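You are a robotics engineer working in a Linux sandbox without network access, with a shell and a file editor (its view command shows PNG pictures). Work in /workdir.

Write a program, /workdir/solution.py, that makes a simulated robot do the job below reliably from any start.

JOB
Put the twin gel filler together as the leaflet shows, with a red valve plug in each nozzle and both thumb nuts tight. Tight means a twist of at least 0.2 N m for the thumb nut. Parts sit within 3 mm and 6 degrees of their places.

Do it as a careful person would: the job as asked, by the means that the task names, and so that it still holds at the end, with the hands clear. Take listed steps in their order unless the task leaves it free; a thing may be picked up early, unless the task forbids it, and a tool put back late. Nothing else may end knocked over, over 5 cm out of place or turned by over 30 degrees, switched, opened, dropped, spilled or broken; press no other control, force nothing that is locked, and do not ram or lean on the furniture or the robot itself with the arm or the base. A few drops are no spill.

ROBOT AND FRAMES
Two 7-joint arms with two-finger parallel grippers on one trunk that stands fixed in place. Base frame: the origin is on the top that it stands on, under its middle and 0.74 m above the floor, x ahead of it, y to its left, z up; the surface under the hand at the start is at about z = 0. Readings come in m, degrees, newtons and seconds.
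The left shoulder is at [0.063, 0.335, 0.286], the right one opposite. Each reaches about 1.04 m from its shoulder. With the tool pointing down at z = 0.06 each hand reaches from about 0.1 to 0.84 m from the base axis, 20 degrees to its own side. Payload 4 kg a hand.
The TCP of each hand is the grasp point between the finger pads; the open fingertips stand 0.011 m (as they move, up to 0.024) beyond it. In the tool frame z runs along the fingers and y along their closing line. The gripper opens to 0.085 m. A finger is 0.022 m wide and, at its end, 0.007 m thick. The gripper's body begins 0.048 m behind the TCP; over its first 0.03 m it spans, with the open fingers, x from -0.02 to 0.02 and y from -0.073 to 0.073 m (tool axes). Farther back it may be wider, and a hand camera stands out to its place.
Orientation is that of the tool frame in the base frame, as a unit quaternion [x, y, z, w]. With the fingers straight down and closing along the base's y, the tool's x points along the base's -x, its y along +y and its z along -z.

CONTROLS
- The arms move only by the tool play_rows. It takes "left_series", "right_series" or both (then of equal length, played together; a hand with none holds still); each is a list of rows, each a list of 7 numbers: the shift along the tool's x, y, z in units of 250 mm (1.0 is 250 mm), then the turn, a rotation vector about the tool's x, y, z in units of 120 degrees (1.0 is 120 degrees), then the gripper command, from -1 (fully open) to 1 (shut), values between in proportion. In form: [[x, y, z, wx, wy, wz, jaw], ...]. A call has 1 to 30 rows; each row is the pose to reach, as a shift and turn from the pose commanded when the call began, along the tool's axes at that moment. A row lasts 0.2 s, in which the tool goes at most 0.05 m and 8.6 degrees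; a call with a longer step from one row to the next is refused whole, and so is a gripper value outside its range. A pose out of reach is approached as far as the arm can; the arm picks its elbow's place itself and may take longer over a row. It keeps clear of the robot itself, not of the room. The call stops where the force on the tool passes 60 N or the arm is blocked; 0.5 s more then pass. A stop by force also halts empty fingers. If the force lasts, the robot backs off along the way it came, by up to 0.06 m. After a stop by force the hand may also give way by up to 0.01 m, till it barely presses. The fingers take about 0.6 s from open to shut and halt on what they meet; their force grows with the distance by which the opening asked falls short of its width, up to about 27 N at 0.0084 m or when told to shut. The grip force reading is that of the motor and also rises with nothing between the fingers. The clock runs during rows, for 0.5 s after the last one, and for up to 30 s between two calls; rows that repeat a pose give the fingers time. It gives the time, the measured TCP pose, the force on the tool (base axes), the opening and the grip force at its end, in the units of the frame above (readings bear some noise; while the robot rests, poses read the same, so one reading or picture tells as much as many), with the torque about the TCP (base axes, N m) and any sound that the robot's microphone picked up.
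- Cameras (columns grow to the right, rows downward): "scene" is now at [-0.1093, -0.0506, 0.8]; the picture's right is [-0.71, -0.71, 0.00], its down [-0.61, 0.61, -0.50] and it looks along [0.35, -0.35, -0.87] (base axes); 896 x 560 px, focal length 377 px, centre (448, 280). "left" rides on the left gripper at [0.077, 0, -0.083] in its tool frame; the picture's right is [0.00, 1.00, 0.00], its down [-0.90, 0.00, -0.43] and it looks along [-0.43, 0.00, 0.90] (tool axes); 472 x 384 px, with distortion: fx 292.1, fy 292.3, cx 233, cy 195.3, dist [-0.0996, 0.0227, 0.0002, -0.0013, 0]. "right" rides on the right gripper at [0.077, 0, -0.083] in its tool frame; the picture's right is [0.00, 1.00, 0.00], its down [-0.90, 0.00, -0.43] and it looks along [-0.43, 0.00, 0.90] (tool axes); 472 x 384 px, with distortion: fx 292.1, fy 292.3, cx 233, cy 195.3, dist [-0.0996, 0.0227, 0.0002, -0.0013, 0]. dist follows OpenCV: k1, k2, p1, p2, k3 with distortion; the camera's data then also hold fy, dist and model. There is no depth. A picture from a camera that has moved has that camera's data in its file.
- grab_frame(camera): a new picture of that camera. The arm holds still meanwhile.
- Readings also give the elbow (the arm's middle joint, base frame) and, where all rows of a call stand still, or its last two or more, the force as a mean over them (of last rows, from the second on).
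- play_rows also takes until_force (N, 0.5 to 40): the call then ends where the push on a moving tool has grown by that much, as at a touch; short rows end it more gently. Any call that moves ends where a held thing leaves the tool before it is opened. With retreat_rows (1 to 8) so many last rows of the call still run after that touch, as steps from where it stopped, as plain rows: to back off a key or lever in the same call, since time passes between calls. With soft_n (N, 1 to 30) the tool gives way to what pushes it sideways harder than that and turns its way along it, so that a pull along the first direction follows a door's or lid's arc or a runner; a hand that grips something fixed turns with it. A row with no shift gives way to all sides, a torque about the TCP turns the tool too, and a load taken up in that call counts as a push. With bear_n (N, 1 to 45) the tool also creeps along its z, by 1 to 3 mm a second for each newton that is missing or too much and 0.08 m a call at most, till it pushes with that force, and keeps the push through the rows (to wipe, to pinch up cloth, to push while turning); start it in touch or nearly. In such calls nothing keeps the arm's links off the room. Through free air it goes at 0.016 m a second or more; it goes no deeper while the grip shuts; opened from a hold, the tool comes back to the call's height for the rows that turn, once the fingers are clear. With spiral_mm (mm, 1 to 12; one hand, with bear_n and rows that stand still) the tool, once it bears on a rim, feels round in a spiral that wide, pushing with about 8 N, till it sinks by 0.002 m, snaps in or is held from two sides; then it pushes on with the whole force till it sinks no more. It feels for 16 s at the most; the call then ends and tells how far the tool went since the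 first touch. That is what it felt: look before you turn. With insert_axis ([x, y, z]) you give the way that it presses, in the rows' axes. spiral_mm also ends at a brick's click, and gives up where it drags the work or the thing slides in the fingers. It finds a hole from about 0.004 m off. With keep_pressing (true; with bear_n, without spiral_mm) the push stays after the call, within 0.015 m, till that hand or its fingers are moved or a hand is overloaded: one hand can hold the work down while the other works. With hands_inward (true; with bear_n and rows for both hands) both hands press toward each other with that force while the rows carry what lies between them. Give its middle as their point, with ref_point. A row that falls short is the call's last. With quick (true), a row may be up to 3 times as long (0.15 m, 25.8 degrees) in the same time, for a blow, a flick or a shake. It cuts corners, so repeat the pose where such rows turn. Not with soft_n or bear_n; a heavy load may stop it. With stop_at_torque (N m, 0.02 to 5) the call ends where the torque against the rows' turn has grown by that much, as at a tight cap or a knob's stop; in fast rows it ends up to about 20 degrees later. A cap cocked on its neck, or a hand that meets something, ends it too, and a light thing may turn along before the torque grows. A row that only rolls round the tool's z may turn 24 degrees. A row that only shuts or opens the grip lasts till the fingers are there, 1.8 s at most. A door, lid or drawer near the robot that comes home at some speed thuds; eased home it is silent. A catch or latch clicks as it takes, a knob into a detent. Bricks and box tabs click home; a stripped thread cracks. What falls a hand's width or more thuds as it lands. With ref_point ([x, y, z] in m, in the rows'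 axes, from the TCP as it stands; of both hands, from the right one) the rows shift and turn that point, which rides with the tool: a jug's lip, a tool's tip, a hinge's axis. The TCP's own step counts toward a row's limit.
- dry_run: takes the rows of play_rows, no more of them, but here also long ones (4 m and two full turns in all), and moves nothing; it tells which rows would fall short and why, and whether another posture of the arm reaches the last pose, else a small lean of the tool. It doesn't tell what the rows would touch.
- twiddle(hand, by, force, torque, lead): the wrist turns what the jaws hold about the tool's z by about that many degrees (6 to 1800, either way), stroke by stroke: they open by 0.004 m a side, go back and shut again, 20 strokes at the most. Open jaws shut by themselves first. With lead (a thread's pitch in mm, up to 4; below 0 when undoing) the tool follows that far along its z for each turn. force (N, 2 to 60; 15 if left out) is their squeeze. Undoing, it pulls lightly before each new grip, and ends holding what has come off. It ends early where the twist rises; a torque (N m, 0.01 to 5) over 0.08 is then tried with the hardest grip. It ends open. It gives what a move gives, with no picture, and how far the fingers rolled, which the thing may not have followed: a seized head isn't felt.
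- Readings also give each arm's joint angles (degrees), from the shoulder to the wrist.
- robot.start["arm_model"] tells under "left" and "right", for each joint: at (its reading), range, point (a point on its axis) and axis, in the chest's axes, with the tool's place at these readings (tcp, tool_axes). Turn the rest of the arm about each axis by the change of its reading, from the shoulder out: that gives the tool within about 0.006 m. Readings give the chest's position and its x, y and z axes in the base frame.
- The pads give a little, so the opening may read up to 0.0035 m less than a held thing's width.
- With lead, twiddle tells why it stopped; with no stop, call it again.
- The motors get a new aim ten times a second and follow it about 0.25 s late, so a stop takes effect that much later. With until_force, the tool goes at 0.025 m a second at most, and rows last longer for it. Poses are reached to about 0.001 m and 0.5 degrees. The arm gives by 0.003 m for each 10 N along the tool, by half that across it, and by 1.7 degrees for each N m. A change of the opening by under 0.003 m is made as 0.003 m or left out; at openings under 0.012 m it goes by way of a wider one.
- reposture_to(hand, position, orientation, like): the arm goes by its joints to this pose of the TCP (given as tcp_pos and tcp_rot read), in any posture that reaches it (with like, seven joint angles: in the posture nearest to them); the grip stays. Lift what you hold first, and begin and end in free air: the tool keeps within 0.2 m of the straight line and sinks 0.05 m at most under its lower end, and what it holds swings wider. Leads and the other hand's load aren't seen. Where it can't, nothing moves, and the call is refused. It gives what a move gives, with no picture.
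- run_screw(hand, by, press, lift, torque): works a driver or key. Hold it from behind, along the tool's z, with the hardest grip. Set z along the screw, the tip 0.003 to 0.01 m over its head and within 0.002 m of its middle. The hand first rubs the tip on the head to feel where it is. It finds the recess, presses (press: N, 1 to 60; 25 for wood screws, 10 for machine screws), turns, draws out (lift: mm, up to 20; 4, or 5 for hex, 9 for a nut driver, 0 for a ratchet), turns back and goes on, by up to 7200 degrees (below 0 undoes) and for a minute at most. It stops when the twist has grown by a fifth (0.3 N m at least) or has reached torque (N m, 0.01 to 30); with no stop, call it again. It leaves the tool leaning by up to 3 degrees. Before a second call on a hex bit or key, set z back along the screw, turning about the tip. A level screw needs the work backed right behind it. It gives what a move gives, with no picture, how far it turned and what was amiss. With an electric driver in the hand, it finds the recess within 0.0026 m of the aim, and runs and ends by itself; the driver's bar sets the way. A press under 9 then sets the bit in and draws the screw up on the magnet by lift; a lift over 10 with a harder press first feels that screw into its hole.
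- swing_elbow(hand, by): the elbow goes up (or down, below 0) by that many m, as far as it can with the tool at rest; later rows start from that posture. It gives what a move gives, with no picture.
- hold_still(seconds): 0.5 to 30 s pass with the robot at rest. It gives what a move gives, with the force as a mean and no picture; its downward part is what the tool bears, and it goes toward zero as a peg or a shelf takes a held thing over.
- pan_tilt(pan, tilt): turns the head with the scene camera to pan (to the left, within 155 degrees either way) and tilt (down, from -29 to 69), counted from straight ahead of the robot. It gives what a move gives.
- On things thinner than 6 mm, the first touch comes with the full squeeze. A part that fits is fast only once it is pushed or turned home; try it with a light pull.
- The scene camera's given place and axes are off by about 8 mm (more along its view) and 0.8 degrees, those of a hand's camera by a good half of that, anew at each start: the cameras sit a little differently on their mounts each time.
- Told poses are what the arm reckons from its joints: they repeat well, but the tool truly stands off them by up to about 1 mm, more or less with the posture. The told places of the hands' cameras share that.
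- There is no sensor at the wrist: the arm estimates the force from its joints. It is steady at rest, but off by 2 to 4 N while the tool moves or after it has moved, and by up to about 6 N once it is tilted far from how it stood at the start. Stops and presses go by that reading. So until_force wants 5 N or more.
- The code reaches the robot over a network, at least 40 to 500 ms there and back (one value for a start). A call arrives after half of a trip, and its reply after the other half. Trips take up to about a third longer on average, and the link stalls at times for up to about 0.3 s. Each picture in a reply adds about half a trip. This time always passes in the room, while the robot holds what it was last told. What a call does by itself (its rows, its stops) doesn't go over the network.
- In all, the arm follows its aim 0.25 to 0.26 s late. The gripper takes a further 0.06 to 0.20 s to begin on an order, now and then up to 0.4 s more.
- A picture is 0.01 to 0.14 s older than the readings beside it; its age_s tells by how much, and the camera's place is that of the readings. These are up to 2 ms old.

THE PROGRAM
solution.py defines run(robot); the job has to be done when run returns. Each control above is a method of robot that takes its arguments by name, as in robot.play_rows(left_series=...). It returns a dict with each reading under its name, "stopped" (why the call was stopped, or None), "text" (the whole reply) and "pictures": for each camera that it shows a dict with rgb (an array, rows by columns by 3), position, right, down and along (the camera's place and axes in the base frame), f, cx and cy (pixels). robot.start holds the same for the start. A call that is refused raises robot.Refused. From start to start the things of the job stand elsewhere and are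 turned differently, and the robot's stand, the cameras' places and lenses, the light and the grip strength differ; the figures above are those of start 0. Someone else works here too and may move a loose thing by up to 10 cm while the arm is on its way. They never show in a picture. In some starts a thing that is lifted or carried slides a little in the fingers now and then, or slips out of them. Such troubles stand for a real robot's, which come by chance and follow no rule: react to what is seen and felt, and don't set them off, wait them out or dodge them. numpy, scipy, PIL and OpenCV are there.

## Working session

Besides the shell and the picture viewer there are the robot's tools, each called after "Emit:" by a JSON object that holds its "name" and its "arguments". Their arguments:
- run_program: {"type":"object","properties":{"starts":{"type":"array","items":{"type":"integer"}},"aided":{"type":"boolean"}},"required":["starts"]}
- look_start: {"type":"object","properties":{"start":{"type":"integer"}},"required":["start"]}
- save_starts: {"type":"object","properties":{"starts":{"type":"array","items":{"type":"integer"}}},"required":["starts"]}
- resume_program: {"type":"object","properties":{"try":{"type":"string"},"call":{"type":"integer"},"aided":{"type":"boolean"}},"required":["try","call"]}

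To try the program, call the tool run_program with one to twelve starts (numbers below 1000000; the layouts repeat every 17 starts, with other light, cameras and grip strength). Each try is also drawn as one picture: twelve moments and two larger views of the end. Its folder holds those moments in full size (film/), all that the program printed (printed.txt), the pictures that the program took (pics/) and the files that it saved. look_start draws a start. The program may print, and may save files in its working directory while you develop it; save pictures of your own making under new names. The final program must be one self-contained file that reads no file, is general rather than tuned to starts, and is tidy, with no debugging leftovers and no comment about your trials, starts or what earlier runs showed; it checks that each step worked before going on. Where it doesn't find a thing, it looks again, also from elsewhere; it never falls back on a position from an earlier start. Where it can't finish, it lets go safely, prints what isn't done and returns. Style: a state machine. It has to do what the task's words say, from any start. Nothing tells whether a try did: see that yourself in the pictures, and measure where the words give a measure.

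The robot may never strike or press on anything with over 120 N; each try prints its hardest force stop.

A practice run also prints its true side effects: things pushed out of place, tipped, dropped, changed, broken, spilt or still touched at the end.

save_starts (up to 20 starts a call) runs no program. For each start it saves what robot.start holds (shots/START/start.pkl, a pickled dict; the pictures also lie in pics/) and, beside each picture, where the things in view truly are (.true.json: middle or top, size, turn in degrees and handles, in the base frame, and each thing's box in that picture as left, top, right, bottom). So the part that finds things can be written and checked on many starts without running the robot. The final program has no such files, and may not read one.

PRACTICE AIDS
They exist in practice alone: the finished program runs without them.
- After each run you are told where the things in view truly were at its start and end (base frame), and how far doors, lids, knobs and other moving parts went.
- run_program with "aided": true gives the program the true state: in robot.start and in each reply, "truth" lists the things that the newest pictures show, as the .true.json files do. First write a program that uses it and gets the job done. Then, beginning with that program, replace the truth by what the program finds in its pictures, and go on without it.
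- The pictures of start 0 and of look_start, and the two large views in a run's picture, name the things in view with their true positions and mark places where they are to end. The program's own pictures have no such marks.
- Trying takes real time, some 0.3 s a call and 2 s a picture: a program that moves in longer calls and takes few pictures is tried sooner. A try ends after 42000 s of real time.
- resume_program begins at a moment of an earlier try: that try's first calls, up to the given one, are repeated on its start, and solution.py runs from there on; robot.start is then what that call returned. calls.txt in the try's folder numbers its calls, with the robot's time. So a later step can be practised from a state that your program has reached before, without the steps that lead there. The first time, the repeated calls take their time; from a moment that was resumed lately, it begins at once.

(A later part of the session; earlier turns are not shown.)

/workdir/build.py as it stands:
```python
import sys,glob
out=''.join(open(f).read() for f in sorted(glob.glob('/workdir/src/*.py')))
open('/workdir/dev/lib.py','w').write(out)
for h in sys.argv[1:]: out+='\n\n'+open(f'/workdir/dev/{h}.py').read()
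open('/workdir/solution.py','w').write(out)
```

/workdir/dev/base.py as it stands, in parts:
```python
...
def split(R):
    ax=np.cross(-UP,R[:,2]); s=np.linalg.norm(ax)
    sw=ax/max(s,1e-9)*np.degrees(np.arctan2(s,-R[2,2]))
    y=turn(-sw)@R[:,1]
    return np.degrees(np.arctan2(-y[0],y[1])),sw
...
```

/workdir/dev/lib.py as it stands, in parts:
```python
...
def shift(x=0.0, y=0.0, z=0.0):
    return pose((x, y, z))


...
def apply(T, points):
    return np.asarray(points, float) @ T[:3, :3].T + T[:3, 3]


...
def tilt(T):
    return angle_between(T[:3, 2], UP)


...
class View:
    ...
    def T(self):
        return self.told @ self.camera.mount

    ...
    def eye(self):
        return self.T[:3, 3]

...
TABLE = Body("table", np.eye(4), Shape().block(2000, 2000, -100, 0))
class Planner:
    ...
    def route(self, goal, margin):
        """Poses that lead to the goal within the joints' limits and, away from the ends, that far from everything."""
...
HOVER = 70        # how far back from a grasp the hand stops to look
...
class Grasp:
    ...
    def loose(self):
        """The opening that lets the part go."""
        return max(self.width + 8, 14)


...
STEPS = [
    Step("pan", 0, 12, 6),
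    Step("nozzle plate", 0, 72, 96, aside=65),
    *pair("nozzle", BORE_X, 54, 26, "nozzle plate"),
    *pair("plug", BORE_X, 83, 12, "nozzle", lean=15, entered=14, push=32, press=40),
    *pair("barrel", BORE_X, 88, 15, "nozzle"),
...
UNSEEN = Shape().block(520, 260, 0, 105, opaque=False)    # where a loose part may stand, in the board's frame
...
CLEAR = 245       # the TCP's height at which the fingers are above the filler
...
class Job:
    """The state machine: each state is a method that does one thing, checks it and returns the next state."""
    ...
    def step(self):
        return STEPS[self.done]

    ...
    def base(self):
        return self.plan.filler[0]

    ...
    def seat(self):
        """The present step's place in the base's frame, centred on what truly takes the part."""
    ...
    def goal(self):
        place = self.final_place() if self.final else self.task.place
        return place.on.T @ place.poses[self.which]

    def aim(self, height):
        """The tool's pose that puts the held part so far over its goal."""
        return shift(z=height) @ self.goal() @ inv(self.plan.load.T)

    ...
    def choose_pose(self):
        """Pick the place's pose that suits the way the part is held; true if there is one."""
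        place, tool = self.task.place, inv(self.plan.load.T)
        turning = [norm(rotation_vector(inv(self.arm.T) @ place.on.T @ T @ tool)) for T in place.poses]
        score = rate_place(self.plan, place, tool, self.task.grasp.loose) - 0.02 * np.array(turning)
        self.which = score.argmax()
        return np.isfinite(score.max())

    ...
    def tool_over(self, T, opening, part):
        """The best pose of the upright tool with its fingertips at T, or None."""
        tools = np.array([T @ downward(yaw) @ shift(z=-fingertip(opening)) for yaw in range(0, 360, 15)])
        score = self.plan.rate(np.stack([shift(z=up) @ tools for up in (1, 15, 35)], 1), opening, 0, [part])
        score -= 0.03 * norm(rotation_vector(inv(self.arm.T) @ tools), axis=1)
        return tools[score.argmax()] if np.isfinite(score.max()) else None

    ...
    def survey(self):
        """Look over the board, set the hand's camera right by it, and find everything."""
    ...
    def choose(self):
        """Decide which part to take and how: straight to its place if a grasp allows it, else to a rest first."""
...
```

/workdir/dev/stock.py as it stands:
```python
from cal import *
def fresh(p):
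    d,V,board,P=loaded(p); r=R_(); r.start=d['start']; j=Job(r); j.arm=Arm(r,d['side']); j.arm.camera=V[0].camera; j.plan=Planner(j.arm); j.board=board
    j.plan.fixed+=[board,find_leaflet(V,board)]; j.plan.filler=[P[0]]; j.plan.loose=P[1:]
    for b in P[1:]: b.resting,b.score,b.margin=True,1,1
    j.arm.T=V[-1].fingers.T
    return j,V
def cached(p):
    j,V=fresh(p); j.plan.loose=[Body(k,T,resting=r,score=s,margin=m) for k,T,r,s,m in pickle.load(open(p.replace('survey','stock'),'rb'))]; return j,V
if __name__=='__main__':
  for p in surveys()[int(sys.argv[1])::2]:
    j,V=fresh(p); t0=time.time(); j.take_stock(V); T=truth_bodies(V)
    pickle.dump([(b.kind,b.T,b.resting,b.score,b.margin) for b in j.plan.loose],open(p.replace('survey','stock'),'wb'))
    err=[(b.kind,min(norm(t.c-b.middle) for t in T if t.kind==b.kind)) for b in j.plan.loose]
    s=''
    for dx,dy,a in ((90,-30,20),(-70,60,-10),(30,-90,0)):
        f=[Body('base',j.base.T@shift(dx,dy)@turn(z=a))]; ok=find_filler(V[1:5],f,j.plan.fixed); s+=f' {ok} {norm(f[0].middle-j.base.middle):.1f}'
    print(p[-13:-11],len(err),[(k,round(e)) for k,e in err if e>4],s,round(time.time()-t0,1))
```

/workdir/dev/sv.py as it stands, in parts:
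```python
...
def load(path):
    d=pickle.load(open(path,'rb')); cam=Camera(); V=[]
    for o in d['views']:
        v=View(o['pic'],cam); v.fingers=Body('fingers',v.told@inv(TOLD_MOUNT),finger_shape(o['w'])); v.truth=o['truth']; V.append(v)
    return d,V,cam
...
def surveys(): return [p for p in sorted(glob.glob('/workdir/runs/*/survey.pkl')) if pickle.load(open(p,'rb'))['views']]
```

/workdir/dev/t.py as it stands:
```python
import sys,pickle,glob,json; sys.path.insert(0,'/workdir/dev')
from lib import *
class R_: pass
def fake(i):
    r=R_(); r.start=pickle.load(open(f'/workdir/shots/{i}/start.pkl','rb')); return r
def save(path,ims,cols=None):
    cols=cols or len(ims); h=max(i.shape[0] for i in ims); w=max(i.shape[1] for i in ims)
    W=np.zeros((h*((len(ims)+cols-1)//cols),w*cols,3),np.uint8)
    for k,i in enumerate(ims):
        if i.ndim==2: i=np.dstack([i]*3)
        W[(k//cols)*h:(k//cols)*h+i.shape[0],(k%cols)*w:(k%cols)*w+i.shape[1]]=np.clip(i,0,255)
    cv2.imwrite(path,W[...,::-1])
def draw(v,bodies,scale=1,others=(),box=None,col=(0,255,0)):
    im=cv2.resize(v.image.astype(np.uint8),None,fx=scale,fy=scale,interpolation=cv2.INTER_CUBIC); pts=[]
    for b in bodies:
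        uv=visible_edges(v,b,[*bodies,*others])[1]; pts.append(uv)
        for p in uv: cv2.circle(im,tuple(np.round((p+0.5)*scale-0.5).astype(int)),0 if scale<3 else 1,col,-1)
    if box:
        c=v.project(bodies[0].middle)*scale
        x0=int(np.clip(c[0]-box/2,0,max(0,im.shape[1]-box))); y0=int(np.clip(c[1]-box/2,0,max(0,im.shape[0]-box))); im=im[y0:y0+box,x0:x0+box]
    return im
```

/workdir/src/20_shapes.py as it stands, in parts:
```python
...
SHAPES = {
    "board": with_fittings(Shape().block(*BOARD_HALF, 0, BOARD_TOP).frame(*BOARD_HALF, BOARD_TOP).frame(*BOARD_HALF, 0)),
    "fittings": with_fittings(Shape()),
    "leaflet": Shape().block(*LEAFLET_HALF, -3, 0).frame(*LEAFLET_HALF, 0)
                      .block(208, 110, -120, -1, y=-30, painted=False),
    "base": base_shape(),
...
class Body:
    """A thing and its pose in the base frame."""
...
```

```bash
cd /workdir && ls runs/013_start16 | grep -v pkl; ls runs/014_start16 | head; tail -60 runs/013_start16/printed.txt | cut -c1-260; cat start0/pics/*.true.json 2>/dev/null | head -c 1500; ls start0 start0/pics shots | head -40
```

```text
calls.txt
film
film.png
pics
printed.txt
solution.py
calls.txt
film
film.png
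pics
printed.txt
solution.py
  hand [ 0.1  0.2 -0.1] [-0.2  0.1  0. ] 0.52 base [-0.3  0.1 -0. ] 0.4
  push 6 False [0.  0.5 0.2] [-1.5  0.1  0.2] 
  truth [ 32.6  -0.6 116. ] 0 [ 88. 144.]
  base [([0.499, -0.35, 0.092], 135.0, 0)]
8 piston [ 0.   0.   0.  12.4 38.5 32.9 10. ] t 278.0
  relook [-0.1  0.5  0. ] 0.72
  grip True 8.1 31.7
  hand [-0.2  0.2  0. ] [-0.  -0.9 -0. ] 0.77 base [ 0.1 -0.1  0. ] 0.58
  hand [-0. -0. -0.] [ 0.1 -0.3  0. ] 0.75 base [ 0.3 -0.2  0. ] 0.56
  push 6 False [-0.3 -0.  37.3] [-0.6 -0.5  0.3] 
  push 12 True [-1.  -0.8 -2.2] [-0.9 -2.6  8.1] 
  truth [-30.3  -1.3 147. ] 1 [ 99. 195.]
  base [([0.499, -0.35, 0.092], 135.0, 0)]
9 piston [ 10.   75.  -75.   12.5  44.9  33.3   8.3] t 305.5
  relook [-0.5  0.1 -0. ] 0.73
  grip True 8.1 31.7
  hand [-0.7  0.2  0.2] [-0.1 -0.9  0. ] 0.84 base [0.  0.5 0. ] 0.54
  hand [-0.1 -0.   0. ] [ 0.1 -0.1 -0. ] 0.84 base [ 0.3  0.5 -0. ] 0.54
  push 6 False [-0.  -0.6 36.3] [ 0.6  1.8 -1.2] 
  push 12 True [-0.5 -0.8 -3.4] [1.6 1.3 5.2] 
  truth [ 32.6   0.8 146. ] 1 [ 98. 194.]
  base [([0.499, -0.35, 0.092], 135.0, 0)]
10 clamp plate [ 0.   0.   0.  12.  11.  32.2 15.2] t 332.6
  relook [-0.5  0.6  0. ] 0.9
  grip True 50.1 32.0
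  hand [ 0.1  0.2 -0.2] [-0.1  0.1  0. ] 0.82 base [0. 0. 0.] 0.0
  hand [-0.   0.  -0.1] [-0.1 -0.1  0. ] 0.83 base [0. 0. 0.] 0.0
  push 6 False [-0.2  0.1  0.3] [-2.  -0.7  0.3] 
  truth [  0.8   0.1 148. ] 0 [144. 152.]
  base [([0.499, -0.35, 0.092], 135.0, 0)]
11 nut [   0.   240.  -240.    36.     4.    33.8    4.5] t 364.3
  relook [-0.1 -0.   0. ] 0.88
  grip True 26.0 31.4
  hand [-0.2  0.2 -0.1] [-0.1 -0.  -0. ] 0.84 base [-0.3  0.1 -0. ] 0.34
  hand [ 0.  0. -0.] [-0.1  0.  -0. ] 0.85 base [-0.2  0.2 -0. ] 0.38
  push 6 False [-0.1 -0.2  7.4] [-2.1  0.6  1.6] 
  twiddle [-0.3  0.7  4.8] [  24.2   41.    58.9   87.1  -36.6   72.3 -175.4] 450.9 None time: 450.9 left_tcp_pos: [0.2637, 0.3336, 0.3801] left_tcp_rot: [-0.367, 0.93, 0.001, 0.001] left_contact_force: [-2.1, -1.7, -0.8] left_mean force: [-2.21, -1.69, -0.74]
  twiddle [-0.6  0.2  1.5] [  25.7   41.8   60.5   87.6  -37.1   72.  -175.9] 523.6 None time: 523.6 left_tcp_pos: [0.2637, 0.3336, 0.3801] left_tcp_rot: [-0.367, 0.93, 0.001, 0.001] left_contact_force: [-1.6, -1.1, -0.9] left_mean force: [-1.8, -1.08, -0.88] 
  twiddle [-0.5 -0.4 -0.6] [ 12.2  33.8  33.4  87.6 -19.1  63.6 -90.8] 603.2 None time: 603.2 left_tcp_pos: [0.2637, 0.3336, 0.3801] left_tcp_rot: [-0.367, 0.93, 0.001, 0.001] left_contact_force: [-1.7, -1.1, -1.0] left_mean force: [-1.69, -1.06, -0.95] left_t
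  twiddle [-1.   0.  -0.6] [  15.9   35.1   39.6   87.7  -23.    64.7 -112.3] 616.2 the twist at the wrist rose to the torque asked for time: 616.2 left_tcp_pos: [0.2637, 0.3336, 0.3801] left_tcp_rot: [-0.367, 0.93, 0.001, 0.001] left_contact_force: [-1.6, -1.
  truth [-78.4   0.1 156. ] 0 [150. 162.]
  base [([0.499, -0.35, 0.092], 135.0, 0)]
12 nut [   0.   225.  -225.    39.2    4.    30.2    4.5] t 619.5
  relook [ 0.   0.2 -0. ] 0.88
  grip True 25.2 32.4
  hand [-0.   0.2 -0. ] [ 0.2  0.5 -0. ] 0.82 base [-0.   0.2  0. ] 0.17
  hand [ 0.  0. -0.] [-0.   0.1  0. ] 0.79 base [-0.   0.3 -0. ] 0.18
  push 6 False [ 0.   0.4 15. ] [0.7 0.9 0.9] 
  twiddle [ 0.1 -0.4 24.2] [ 40.   20.8  46.4 105.8 -16.6  62.  -32.1] 696.9 the grip shut on nothing time: 696.9 left_tcp_pos: [0.2637, 0.3336, 0.3801] left_tcp_rot: [-0.367, 0.93, 0.001, 0.001] left_contact_force: [-1.7, -0.7, -0.6] left_mean force: [-1.63, 
  truth [ 78.6  17.1 172. ] 6 [164. 180.]
  base [([0.499, -0.35, 0.092], 135.0, 0)]
13 bar [  0.  180.  180.   33.8   3.   32.2  21.5] t 700.3
  relook [-0.  -0.1 -0. ] 0.85
  grip True 22.1 31.8
  hand [-0.4  0.2  0. ] [-0.  -0.2 -0.1] 0.92 base [ 0.1  0.2 -0. ] 0.41
  hand [-0.  0.  0.] [-0.1 -0.  -0. ] 0.91 base [ 0.2 -0.1 -0. ] 0.43
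  push 6 False [ 0.6  0.4 -3.3] [-0.4  0.8  0.4] 
  push 12 True [ 0.3  0.4 -3.3] [-0.2  0.7  5.4] 
  truth [  1.5  -0.6 189. ] 1 [181. 196.]
  base [([0.499, -0.35, 0.092], 135.0, 0)]
shots:
0
1
10
11
12
13
14
15
16
2
3
4
5
6
7
8
9

start0:
pics

start0/pics:
000_left.json
000_left.png
000_right.json
000_right.png
000_scene.json
000_scene.png
```

View /workdir/start0/pics/000_scene.png

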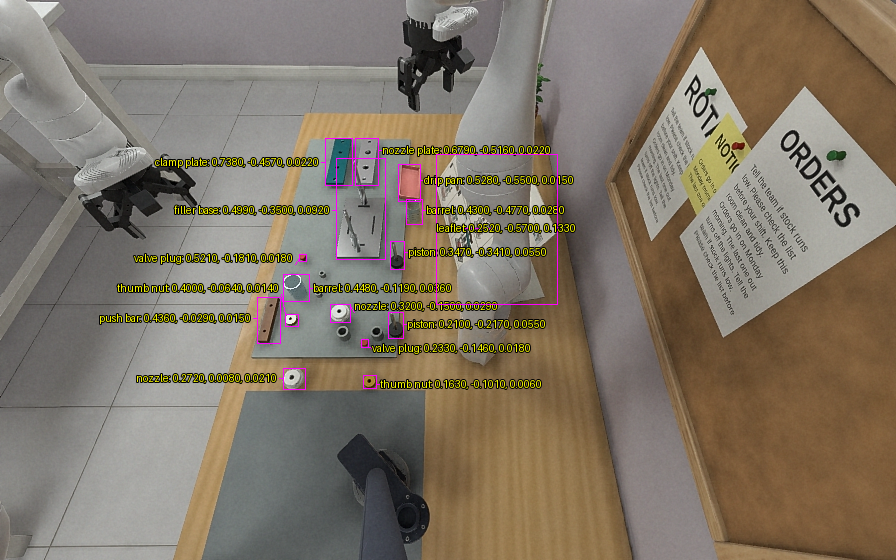

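```bash
cd /workdir/dev && cat > leaf.py <<'E'
from t import *
from scipy.optimize import least_squares
im=cv2.imread('leaflet.png')[:,960:,::-1].astype(np.float32)
pts=[((-100,-55,12),(1140,575)),((100,-55,12),(1685,635)),((100,55,12),(1802,545)),((100,-55,0),(1683,662)),
((-95,-25,152),(1167,203)),((95,-25,152),(1707,276)),((95,25,152),(1768,228)),((-95,-25,80),(1175,386)),((95,-25,80),(1703,456)),((95,25,80),(1762,410)),((-80,0,164),(1232,147)),((80,0,164),(1698,214))]
X=np.array([p[0] for p in pts],float); U=np.array([p[1] for p in pts],float)-(960,0)
def pr(P,X):
    h=np.c_[X/100,np.ones(len(X))]@np.append(P,1).reshape(3,4).T; return h[:,:2]/h[:,2:]
P=least_squares(lambda P:(pr(P,X)-U).ravel(),np.r_[270,100,0,500,30,-80,-250,580,0,0,0.]).x
print(np.round(pr(P,X)-U,1).ravel())
for a,b in (((-32,0),(1372,92)),((32,0),(1562,118))):
    z=np.arange(170,210,.1); e=norm(pr(P,np.c_[z*0+a[0],z*0,z])-(np.array(b)-(960,0)),axis=1); print('bar top',z[e.argmin()],e.min())
ims=[]
for zb in (178,181,185):
    o=im.copy()
    B=[Body('base',np.eye(4)),Body('nozzle plate',shift(z=72)),Body('clamp plate',shift(z=144)),Body('nut',shift(80,0,152)),Body('nut',shift(-80,0,152)),Body('bar',shift(z=zb)),Body('piston',shift(32,0,zb-83))]
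    for b in B:
        for p in pr(P,apply(b.T,b.shape.points)): cv2.circle(o,tuple(np.round(p).astype(int)),2,(0,255,0),-1)
    ims.append(o[40:480,180:840])
save('/tmp/a.png',ims)
E
python3 leaf.py
```

```text
[ 1.8  0.5 -2.3  1.   0.9  1.3 -0.8  0.7 -1.8 -2.   2.7  1.1 -1.1 -0.5
 -0.6 -0.4  2.3 -3.4 -0.9 -2.3  0.8  1.9 -1.   2. ]
bar top 192.9999999999987 1.9102078004643992
bar top 193.89999999999864 0.4821556470433031
```

View /tmp/a.png

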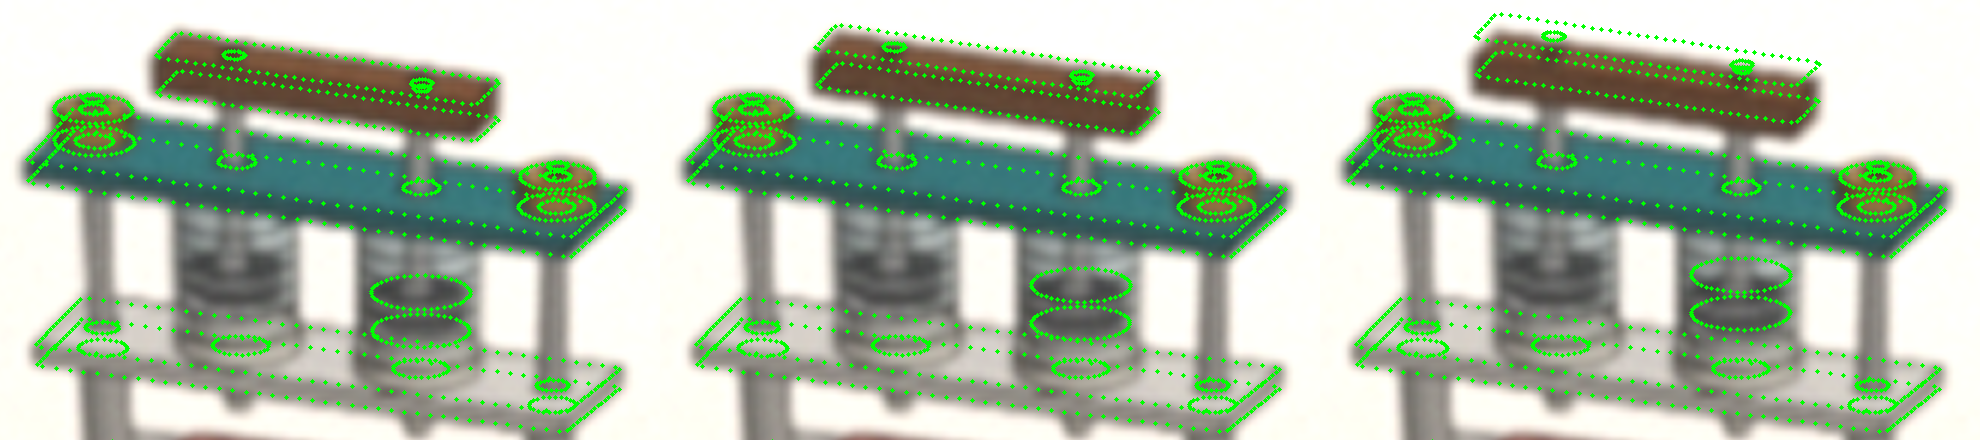

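```bash
cd /workdir && head -12 dev/h_nut.py; head -12 runs/013_start16/calls.txt | cut -c1-200; ls runs/013_start16/pics | head; head -5 runs/014_start16/calls.txt | cut -c1-200; tail -3 runs/014_start16/calls.txt | cut -c1-200;  ls runs/014_start16/pics | head; df -h /workdir | tail -1; du -sh runs; python3 - <<'E'
import pickle
d=pickle.load(open('/workdir/runs/016_start18/survey.pkl','rb'))
print(d['start'].keys()); print(d['log'][0]); print(d['views'][0]['truth']); print({k:v for k,v in d['views'][0]['pic'].items() if k!='rgb'})
E
```

```text
import pickle
np.set_printoptions(precision=2, suppress=True, linewidth=200)
class Spy:
    def __init__(s, robot):
        s.robot = robot; s.start = {**pickle.load(open('/workdir/shots/16/start.pkl', 'rb')), **{k: v for k, v in robot.start.items()}}
    def __getattr__(s, k): return getattr(s.robot, k)
    def grab_frame(s, camera):
        o = s.robot.grab_frame(camera=camera); s.truth = o.get('truth'); s.pic = o['pictures'][camera]; return o
def run(robot):
    spy = Spy(robot); arm = Arm(spy, 'right'); arm.asked = 0
    def show(tag):
        arm.look(); t = [t for t in spy.truth if t['name'] == 'thumb nut' and t['centre'][2] > 0.1]; c = [t for t in spy.truth if t['name'] == 'clamp plate']; b = [t for t in spy.truth if t['name'] == 'filler base']
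1 4.7 s play_rows
2 5.8 s play_rows
3 10.7 s play_rows
4 16.1 s play_rows
5 16.5 s grab_frame
6 22.0 s play_rows
7 23.6 s play_rows
8 24.1 s grab_frame
9 29.6 s play_rows
10 31.1 s play_rows
11 31.5 s grab_frame
12 35.1 s play_rows
000_left.json
000_left.png
000_right.json
000_right.png
000_scene.json
000_scene.png
007_right.json
007_right.png
011_right.json
011_right.png
1 4.7 s play_rows
2 5.8 s play_rows
3 10.7 s play_rows
4 16.1 s play_rows
5 16.5 s grab_frame
283 500.8 s play_rows
284 504.1 s play_rows
285 504.5 s grab_frame
266_right.json
266_right.png
271_right.json
271_right.png
274_right.json
274_right.png
280_right.json
280_right.png
283_right.json
283_right.png
/dev/vda        252G  2.0G   80G   3% /
482M	runs
dict_keys(['stopped', 'text', 'time', 'left_tcp_pos', 'left_tcp_rot', 'left_contact_force', 'left_torque', 'left_gripper_width', 'left_grasp_force', 'left_joint angles', 'left_elbow', 'right_tcp_pos', 'right_tcp_rot', 'right_contact_force', 'right_torque', 'right_gripper_width', 'right_grasp_force', 'right_joint angles', 'right_elbow', 'chest position', 'chest axes', 'head pan, tilt', 'truth', 'pictures', 'arm_model'])
{'stopped': None, 'text': "time: 10.1\nleft_tcp_pos: [0.2635, 0.3342, 0.3795]\nleft_tcp_rot: [-0.353, 0.936, -0.001, -0.002]\nleft_contact_force: [1.7, -1.2, -0.2]\nleft_torque: [0.28, 0.12, -0.03]\nleft_gripper_width: 0.0853\nleft_grasp_force: 0.1\nleft_joint angles: [27.0, -17.0, 18.9, 106.2, 5.2, 90.1, 129.9]\nleft_elbow: [-0.045, 0.3898, 0.6889]\nright_tcp_pos: [0.4965, -0.5577, 0.3104]\nright_tcp_rot: [0.981, -0.196, 0.0, 0.001]\nright_contact_force: [0.7, 1.6, -0.8]\nright_torque: [-0.15, 0.09, -0.14]\nright_gripper_width: 0.0853\nright_grasp_force: 0.1\nright_joint angles: [-33.6, 26.0, -9.8, 72.6, 4.5, 81.8, 1.5]\nright_elbow: [0.2101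, -0.4359, 0.6639]\nright joints allow a turn about the tool's z of: [230.0, -220.0]\nchest position: [0.0003, -0.0, 0.2858]\nchest axes: [[1.0, 0.0, 0.0], [0.0, 1.0, 0.0], [0.0, 0.0, 1.0]]\nhead pan, tilt: [-46.6, 56.1]", 'time': 10.1, 'left_tcp_pos': [0.2635, 0.3342, 0.3795], 'left_tcp_rot': [-0.353, 0.936, -0.001, -0.002], 'left_contact_force': [1.7, -1.2, -0.2], 'left_torque': [0.28, 0.12, -0.03], 'left_gripper_width': 0.0853, 'left_grasp_force': 0.1, 'left_joint angles': [27.0, -17.0, 18.9, 106.2, 5.2, 90.1, 129.9], 'left_elbow': [-0.045, 0.3898, 0.6889], 'right_tcp_pos': [0.4965, -0.5577, 0.3104], 'right_tcp_rot': [0.981, -0.196, 0.0, 0.001], 'right_contact_force': [0.7, 1.6, -0.8], 'right_torque': [-0.15, 0.09, -0.14], 'right_gripper_width': 0.0853, 'right_grasp_force': 0.1, 'right_joint angles': [-33.6, 26.0, -9.8, 72.6, 4.5, 81.8, 1.5], 'right_elbow': [0.2101, -0.4359, 0.6639], "right joints allow a turn about the tool's z of": [230.0, -220.0], 'chest position': [0.0003, -0.0, 0.2858], 'chest axes': [[1.0, 0.0, 0.0], [0.0, 1.0, 0.0], [0.0, 0.0, 1.0]], 'head pan, tilt': [-46.6, 56.1]}
[{'name': 'drip pan', 'centre': [0.595, -0.613, 0.016], 'size': [0.124, 0.058, 0.016], 'yaw': 120.0, 'tilt': 10, 'foot_top_z': [0.0, 0.031]}, {'name': 'nozzle plate', 'centre': [0.679, -0.516, 0.022], 'size': [0.19, 0.05, 0.008], 'yaw': 135.0, 'tilt': 0, 'foot_top_z': [0.018, 0.026]}, {'name': 'nozzle', 'centre': [0.284, -0.307, 0.021], 'size': [0.042, 0.042, 0.041], 'yaw': 137.0, 'tilt': 0, 'foot_top_z': [0.0, 0.041]}, {'name': 'valve plug', 'centre': [0.467, -0.041, 0.018], 'size': [0.016, 0.016, 0.02], 'yaw': 3.0, 'tilt': 0, 'foot_top_z': [0.008, 0.028]}, {'name': 'barrel', 'centre': [0.359, -0.419, 0.028], 'size': [0.04, 0.04, 0.056], 'yaw': 1.0, 'tilt': 0, 'foot_top_z': [0.0, 0.056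]}, {'name': 'piston', 'centre': [0.344, -0.339, 0.055], 'size': [0.033, 0.033, 0.095], 'yaw': 47.0, 'tilt': 0, 'foot_top_z': [0.008, 0.103]}, {'name': 'nozzle', 'centre': [0.235, -0.146, 0.029], 'size': [0.042, 0.042, 0.041], 'yaw': -114.0, 'tilt': 0, 'foot_top_z': [0.008, 0.049]}, {'name': 'valve plug', 'centre': [0.363, -0.006, 0.018], 'size': [0.016, 0.016, 0.02], 'yaw': -7.0, 'tilt': 0, 'foot_top_z': [0.008, 0.028]}, {'name': 'barrel', 'centre': [0.313, -0.155, 0.036], 'size': [0.04, 0.04, 0.056], 'yaw': -44.0, 'tilt': 0, 'foot_top_z': [0.008, 0.064]}, {'name': 'piston', 'centre': [0.205, -0.062, 0.047], 'size': [0.033, 0.033, 0.095], 'yaw': 165.0, 'tilt': 0, 'foot_top_z': [0.0, 0.095]}, {'name': 'clamp plate', 'centre': [0.738, -0.457, 0.022], 'size': [0.19, 0.05, 0.008], 'yaw': 135.0, 'tilt': 0, 'foot_top_z': [0.018, 0.026]}, {'name': 'push bar', 'centre': [0.53, -0.239, 0.015], 'size': [0.11, 0.022, 0.014], 'yaw': 145.0, 'tilt': 0, 'foot_top_z': [0.008, 0.022]}, {'name': 'thumb nut', 'centre': [0.39, -0.22, 0.014], 'size': [0.026, 0.026, 0.012], 'yaw': -53.0, 'tilt': 0, 'foot_top_z': [0.008, 0.02]}, {'name': 'thumb nut', 'centre': [0.301, 0.034, 0.006], 'size': [0.026, 0.026, 0.012], 'yaw': -84.0, 'tilt': 0, 'foot_top_z': [0.0, 0.012]}, {'name': 'filler base', 'centre': [0.499, -0.35, 0.092], 'size': [0.2, 0.11, 0.168], 'yaw': 135.0, 'tilt': 0, 'foot_top_z': [0.008, 0.176]}, {'name': 'filler board', 'centre': [0.53, -0.318, 0.018], 'size': [0.72, 0.32, 0.036], 'yaw': 135.0, 'tilt': 0, 'foot_top_z': [0.0, 0.036]}]
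{'position': array([ 0.5478, -0.4865,  0.3159]), 'right': array([0.7086, 0.7056, 0.0029]), 'down': array([ 0.6366, -0.6411,  0.4286]), 'along': array([ 0.3043, -0.3019, -0.9035]), 'f': 292.1, 'cx': 233.0, 'cy': 195.3, 'fy': 292.3, 'dist': array([-0.0996,  0.0227,  0.0002, -0.0013,  0.    ]), 'model': 'radial', 'age_s': 0.015}
```

```bash
cd /workdir && cat > dev/h_spy.py <<'E'
import pickle, io, json, time, types, traceback
class _P(pickle.Pickler):
    def persistent_id(s, o):
        if isinstance(o, Spy): return ('robot',)
        if o is TABLE: return ('g', 'TABLE')
        if o is UNSEEN: return ('g', 'UNSEEN')
        if isinstance(o, Shape):
            for k, v in SHAPES.items():
                if v is o: return ('shape', k)
        if isinstance(o, type) and globals().get(o.__name__) is o and o.__module__ == Job.__module__: return ('g', o.__name__)
class _U(pickle.Unpickler):
    def persistent_load(s, p):
        return s.robot if p[0] == 'robot' else SHAPES[p[1]] if p[0] == 'shape' else globals()[p[1]]
def freeze(job):
    f = io.BytesIO(); _P(f).dump(job); return f.getvalue()
def thaw(blob, robot):
    u = _U(io.BytesIO(blob)); u.robot = robot; job = u.load()
    for k, v in Job(robot).__dict__.items(): job.__dict__.setdefault(k, v)
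    return job
def records(path):
    with open(path, 'rb') as f:
        while True:
            try: yield pickle.load(f)
            except EOFError: return
class Spy:
    def __init__(s, robot):
        s.robot = robot; s.start = robot.start; s.n = 0; s.f = open('trace.pkl', 'wb'); s.Refused = robot.Refused
    def put(s, **r): pickle.dump(r, s.f); s.f.flush()
    def __getattr__(s, k):
        fn = getattr(s.robot, k)
        def call(**a):
            s.n += 1
            try: o = fn(**a)
            except s.Refused as e:
                s.put(n=s.n, call=k, args=a, refused=str(e)); raise
            s.put(n=s.n, call=k, args=a, reply={q: v for q, v in o.items() if q != 'pictures' or k == 'grab_frame'}, cpu=time.process_time(), wall=time.time()); return o
        return call
STATES = [k for k, v in vars(Job).items() if k in "find_bench survey search find_base choose pick carry line_up insert release set_aside press gauge run_down tighten advance finish give_up check inspect".split()]
def _traced(name, fn):
    def state(self):
        if isinstance(self.robot, Spy) and self.robot.f: self.robot.put(n=self.robot.n, state=name, job=freeze(self))
        return fn(self)
    state.__name__ = name
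    return state
for _k in STATES: setattr(Job, _k, _traced(_k, getattr(Job, _k)))
def run(robot):
    spy = Spy(robot)
    if robot.start['time'] > 0:
        want = json.load(open('/workdir/dev/resume.json'))
        for name, n in want:
            R = list(records(f'/workdir/runs/{name}/trace.pkl'))
            if any(r.get('call') and r['n'] == n and abs(r.get('reply', {}).get('time', -9) - robot.start['time']) < 0.06 for r in R) or len(want) == 1: break
        spy.start = R[0]['start']; spy.put(n=0, start=spy.start); spy.n = n
        for r in R[1:]:
            if r['n'] <= n and 'call' in r: spy.put(**r)
        r = [r for r in R if r['n'] == n and 'state' in r][0]
        job = thaw(r['job'], spy); job.find_bench = getattr(job, r['state'])
        first = job.find_bench
        def begin():
            del job.find_bench
            return first()
        job.find_bench = begin
    else:
        spy.put(n=0, start=robot.start); job = Job(spy)
    try: job.run()
    except Exception: traceback.print_exc(limit=-3)
    spy.put(n=spy.n, state='end', job=freeze(job))
E
python3 build.py h_spy && cd dev && sed -i "s/r.start=d\['start'\]/r.start=d.get('start') or fake(14).start/" stock.py && (time python3 stock.py 0) 2>&1 | tail -15
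```

```text
14 14 []  True 0.0 True 0.0 True 0.0 14.6
20 14 []  True 0.0 True 0.0 True 0.0 14.8
24 14 []  True 0.1 True 0.1 True 0.1 16.4
27 14 []  True 0.1 True 0.1 True 0.1 14.6
17 14 []  True 0.0 True 0.0 True 0.0 15.9
29 14 []  True 0.0 True 0.0 True 0.0 15.0
18 14 []  True 0.1 True 0.1 True 0.1 15.7
23 14 []  True 0.1 True 0.1 True 0.1 15.8
33 14 []  True 0.1 True 0.1 True 0.1 18.3

real	2m31.754s
user	2m32.181s
sys	0m1.099s
```

```bash
cd /workdir && cd dev && cat > plantest.py <<'E'
from stock import *
def go(j,T,tag):
    t0=time.time(); r=j.plan.route(T,22) or j.plan.route(T,8)
    j.arm.T=T
    return '' if r and time.time()-t0<2 else f' [{tag} {"NO ROUTE" if not r else ""} {time.time()-t0:.0f}s]'
for p in surveys()[int(sys.argv[1])::2]:
    j,V=cached(p); j.inspected=set(j.plan.loose); n=int(p[-13:-11]); out=[]; j.retry=lambda r,s:s
    while j.done<len(STEPS):
        t0=time.time(); j.task=None; s=j.choose(); t=j.task; dt=time.time()-t0
        if not t:
            part=[b for b in j.plan.loose if b.kind==j.step.kind][0]
            out.append(f'{j.step.kind}: NO TASK tilt {tilt(part.T):.0f}'); j.plan.loose.remove(part); j.plan.filler.append(Body(j.step.kind,j.base.T@j.seat())); j.done+=1; j.inspected=set(j.plan.loose); continue
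        part=t.part; tl=tilt(part.T); part.T=t.T; j.arm.opening=t.opening; tool=part.T@t.grasp.T
        m=go(j,tool@shift(z=-HOVER),'hover'); j.arm.T=shift(z=40)@tool; j.arm.opening=t.grasp.width
        j.plan.loose.remove(part); j.plan.load=Body(part.kind,inv(t.grasp.T))
        if not j.choose_pose(): m+=' NO POSE'
        m+=go(j,shift(*-j.step.aside*j.final*j.base.T[:3,1])@j.aim(t.place.lead+25),'over')
        j.arm.T=j.aim(0)@shift(z=-45); b=Body(part.kind,j.goal()); j.plan.load=None; j.arm.opening=t.grasp.loose
        if m or not j.final or t.grasp.lean>0 or t.score<20 or dt>5: out.append(f'{part.kind}(tilt {tl:.0f}) lean {t.grasp.lean} w {t.grasp.width} sc {t.score:.0f} {"" if j.final else "RELAY tilt %.0f"%tilt(b.T)} {dt:.0f}s{m}')
        if j.final:
            j.plan.filler.append(b)
            if j.step.press or b.kind in('nut','clamp plate'):
                if j.tool_over(shift(*apply(b.T,(0,0,b.shape.height))),0 if j.step.press else 14,b) is None: out.append(f'{b.kind} NO FEEL')
            j.done+=1; j.arm.T=shift(z=max(0,CLEAR-j.arm.T[2,3]))@j.arm.T
        else:
            b.resting,b.score,b.margin=True,1,1.5; j.plan.loose.append(b); j.inspected.add(b); j.arm.T=shift(z=max(0,150-j.arm.T[2,3]))@j.arm.T
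            if len(out)>14: break
    print(n%17,' | '.join(out),flush=True)
E
(python3 plantest.py 0 > /tmp/p0 2>&1 & python3 plantest.py 1 > /tmp/p1 2>&1; wait); cat /tmp/p0 /tmp/p1
```

```text
14 plug(tilt 0) lean 5 w 16 sc 113  0s | barrel(tilt 0) lean 5 w 40 sc 119  2s | barrel(tilt 0) lean 10 w 40 sc 118  1s | piston(tilt 0) lean 0 w 8 sc 109  6s | nut(tilt 26) lean 35 w 25.5 sc 98 RELAY tilt 0 5s
3 nozzle(tilt 0) lean 20 w 42 sc 106  0s | plug(tilt 0) lean 10 w 16 sc 108  0s | barrel(tilt 0) lean 5 w 40 sc 120  1s
7 nozzle(tilt 0) lean 5 w 42 sc 115  1s | nozzle(tilt 0) lean 20 w 42 sc 103  0s | plug(tilt 0) lean 10 w 16 sc 108  0s | barrel(tilt 0) lean 0 w 40 sc 122  8s | barrel(tilt 0) lean 0 w 40 sc 122  5s | piston(tilt 100) lean 95 w 8 sc 89 RELAY tilt 90 3s | piston(tilt 90) lean 55 w 8 sc 95 RELAY tilt 0 5s
10 nozzle(tilt 0) lean 25 w 42 sc 102  0s | plug(tilt 0) lean 10 w 16 sc 104  0s | barrel(tilt 0) lean 20 w 40 sc 113  1s | piston(tilt 0) lean 25 w 8 sc 92  0s | nut(tilt 18) lean 50 w 25.5 sc 89 RELAY tilt 0 3s | nut(tilt 0) lean 10 w 25.5 sc 109 RELAY tilt 0 4s
0 plug(tilt 0) lean 5 w 16 sc 113  0s | barrel(tilt 0) lean 0 w 40 sc 122  8s | piston(tilt 0) lean 15 w 8 sc 99  0s
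12 plug(tilt 0) lean 10 w 16 sc 107  0s | barrel(tilt 0) lean 0 w 40 sc 122  6s | piston(tilt 100) lean 50 w 8 sc 94 RELAY tilt 0 1s | nut(tilt 0) lean 25 w 25.5 sc 101 RELAY tilt 0 2s
1 nozzle(tilt 0) lean 5 w 42 sc 115  1s | nozzle(tilt 0) lean 10 w 42 sc 111  0s | barrel(tilt 0) lean 0 w 40 sc 122  6s
6 barrel(tilt 0) lean 5 w 40 sc 120  3s | barrel(tilt 0) lean 5 w 40 sc 120  1s | piston(tilt 0) lean 25 w 8 sc 95  0s | bar(tilt 1) lean 10 w 22 sc 116  0s
16 nozzle(tilt 0) lean 15 w 42 sc 108  0s | barrel(tilt 0) lean 0 w 40 sc 122  6s | piston(tilt 0) lean 10 w 8 sc 102  1s
2 nozzle(tilt 0) lean 30 w 42 sc 99  0s | barrel(tilt 0) lean 20 w 40 sc 113  1s | piston(tilt 0) lean 0 w 8 sc 109  7s
5 nozzle(tilt 0) lean 5 w 42 sc 115  0s | barrel(tilt 0) lean 0 w 40 sc 122  5s | barrel(tilt 0) lean 15 w 40 sc 115  1s | piston(tilt 72) lean 60 w 8 sc 96 RELAY tilt 0 2s | nut(tilt 22) lean 45 w 25.5 sc 94 RELAY tilt 0 2s
9 nozzle(tilt 0) lean 10 w 42 sc 111  1s | nozzle(tilt 0) lean 15 w 42 sc 108  0s | barrel(tilt 0) lean 0 w 40 sc 122  8s | barrel(tilt 0) lean 0 w 40 sc 122  6s | piston(tilt 66) lean 55 w 8 sc 99 RELAY tilt 0 3s
13 plug(tilt 0) lean 20 w 16 sc 107 RELAY tilt 0 1s | barrel(tilt 0) lean 5 w 40 sc 120  3s | barrel(tilt 0) lean 15 w 40 sc 114  1s | piston(tilt 100) lean 90 w 8 sc 91 RELAY tilt 90 4s | piston(tilt 90) lean 60 w 8 sc 95 RELAY tilt 0 4s
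8 plug(tilt 180) lean 140 w 7.5 sc 62 RELAY tilt 90 1s | plug(tilt 90) lean 90 w 16 sc 99 RELAY tilt 90 7s | plug(tilt 90) lean 90 w 16 sc 99 RELAY tilt 90 7s | plug(tilt 90) lean 90 w 16 sc 99 RELAY tilt 90 5s | plug(tilt 90) lean 90 w 16 sc 99 RELAY tilt 90 6s | plug(tilt 90) lean 90 w 16 sc 99 RELAY tilt 90 7s | plug(tilt 90) lean 90 w 16 sc 99 RELAY tilt 90 7s | plug(tilt 90) lean 90 w 16 sc 99 RELAY tilt 90 6s | plug(tilt 90) lean 90 w 16 sc 99 RELAY tilt 90 7s | plug(tilt 90) lean 90 w 16 sc 99 RELAY tilt 90 8s | plug(tilt 90) lean 90 w 16 sc 99 RELAY tilt 90 7s | plug(tilt 90) lean 90 w 16 sc 99 RELAY tilt 90 6s | plug(tilt 90) lean 90 w 16 sc 99 RELAY tilt 90 7s | plug(tilt 90) lean 90 w 16 sc 99 RELAY tilt 90 6s | plug(tilt 90) lean 90 w 16 sc 99 RELAY tilt 90 6s
15 plug(tilt 0) lean 10 w 16 sc 108  0s | barrel(tilt 0) lean 10 w 40 sc 118  1s | barrel(tilt 90) lean 30 w 40 sc 97  0s | piston(tilt 1) lean 10 w 8 sc 102  1s
4 nozzle(tilt 0) lean 15 w 42 sc 108  1s | nozzle(tilt 0) lean 20 w 42 sc 102  0s | plug(tilt 0) lean 5 w 16 sc 113  0s | barrel(tilt 0) lean 5 w 40 sc 118  1s | piston(tilt 0) lean 5 w 8 sc 106  1s
11 nozzle(tilt 0) lean 5 w 42 sc 113  1s | nozzle(tilt 0) lean 25 w 42 sc 102  0s | barrel(tilt 0) lean 10 w 40 sc 118  1s | piston(tilt 0) lean 25 w 8 sc 95  0s | nut(tilt 0) lean 10 w 25.5 sc 107 RELAY tilt 0 4s
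```

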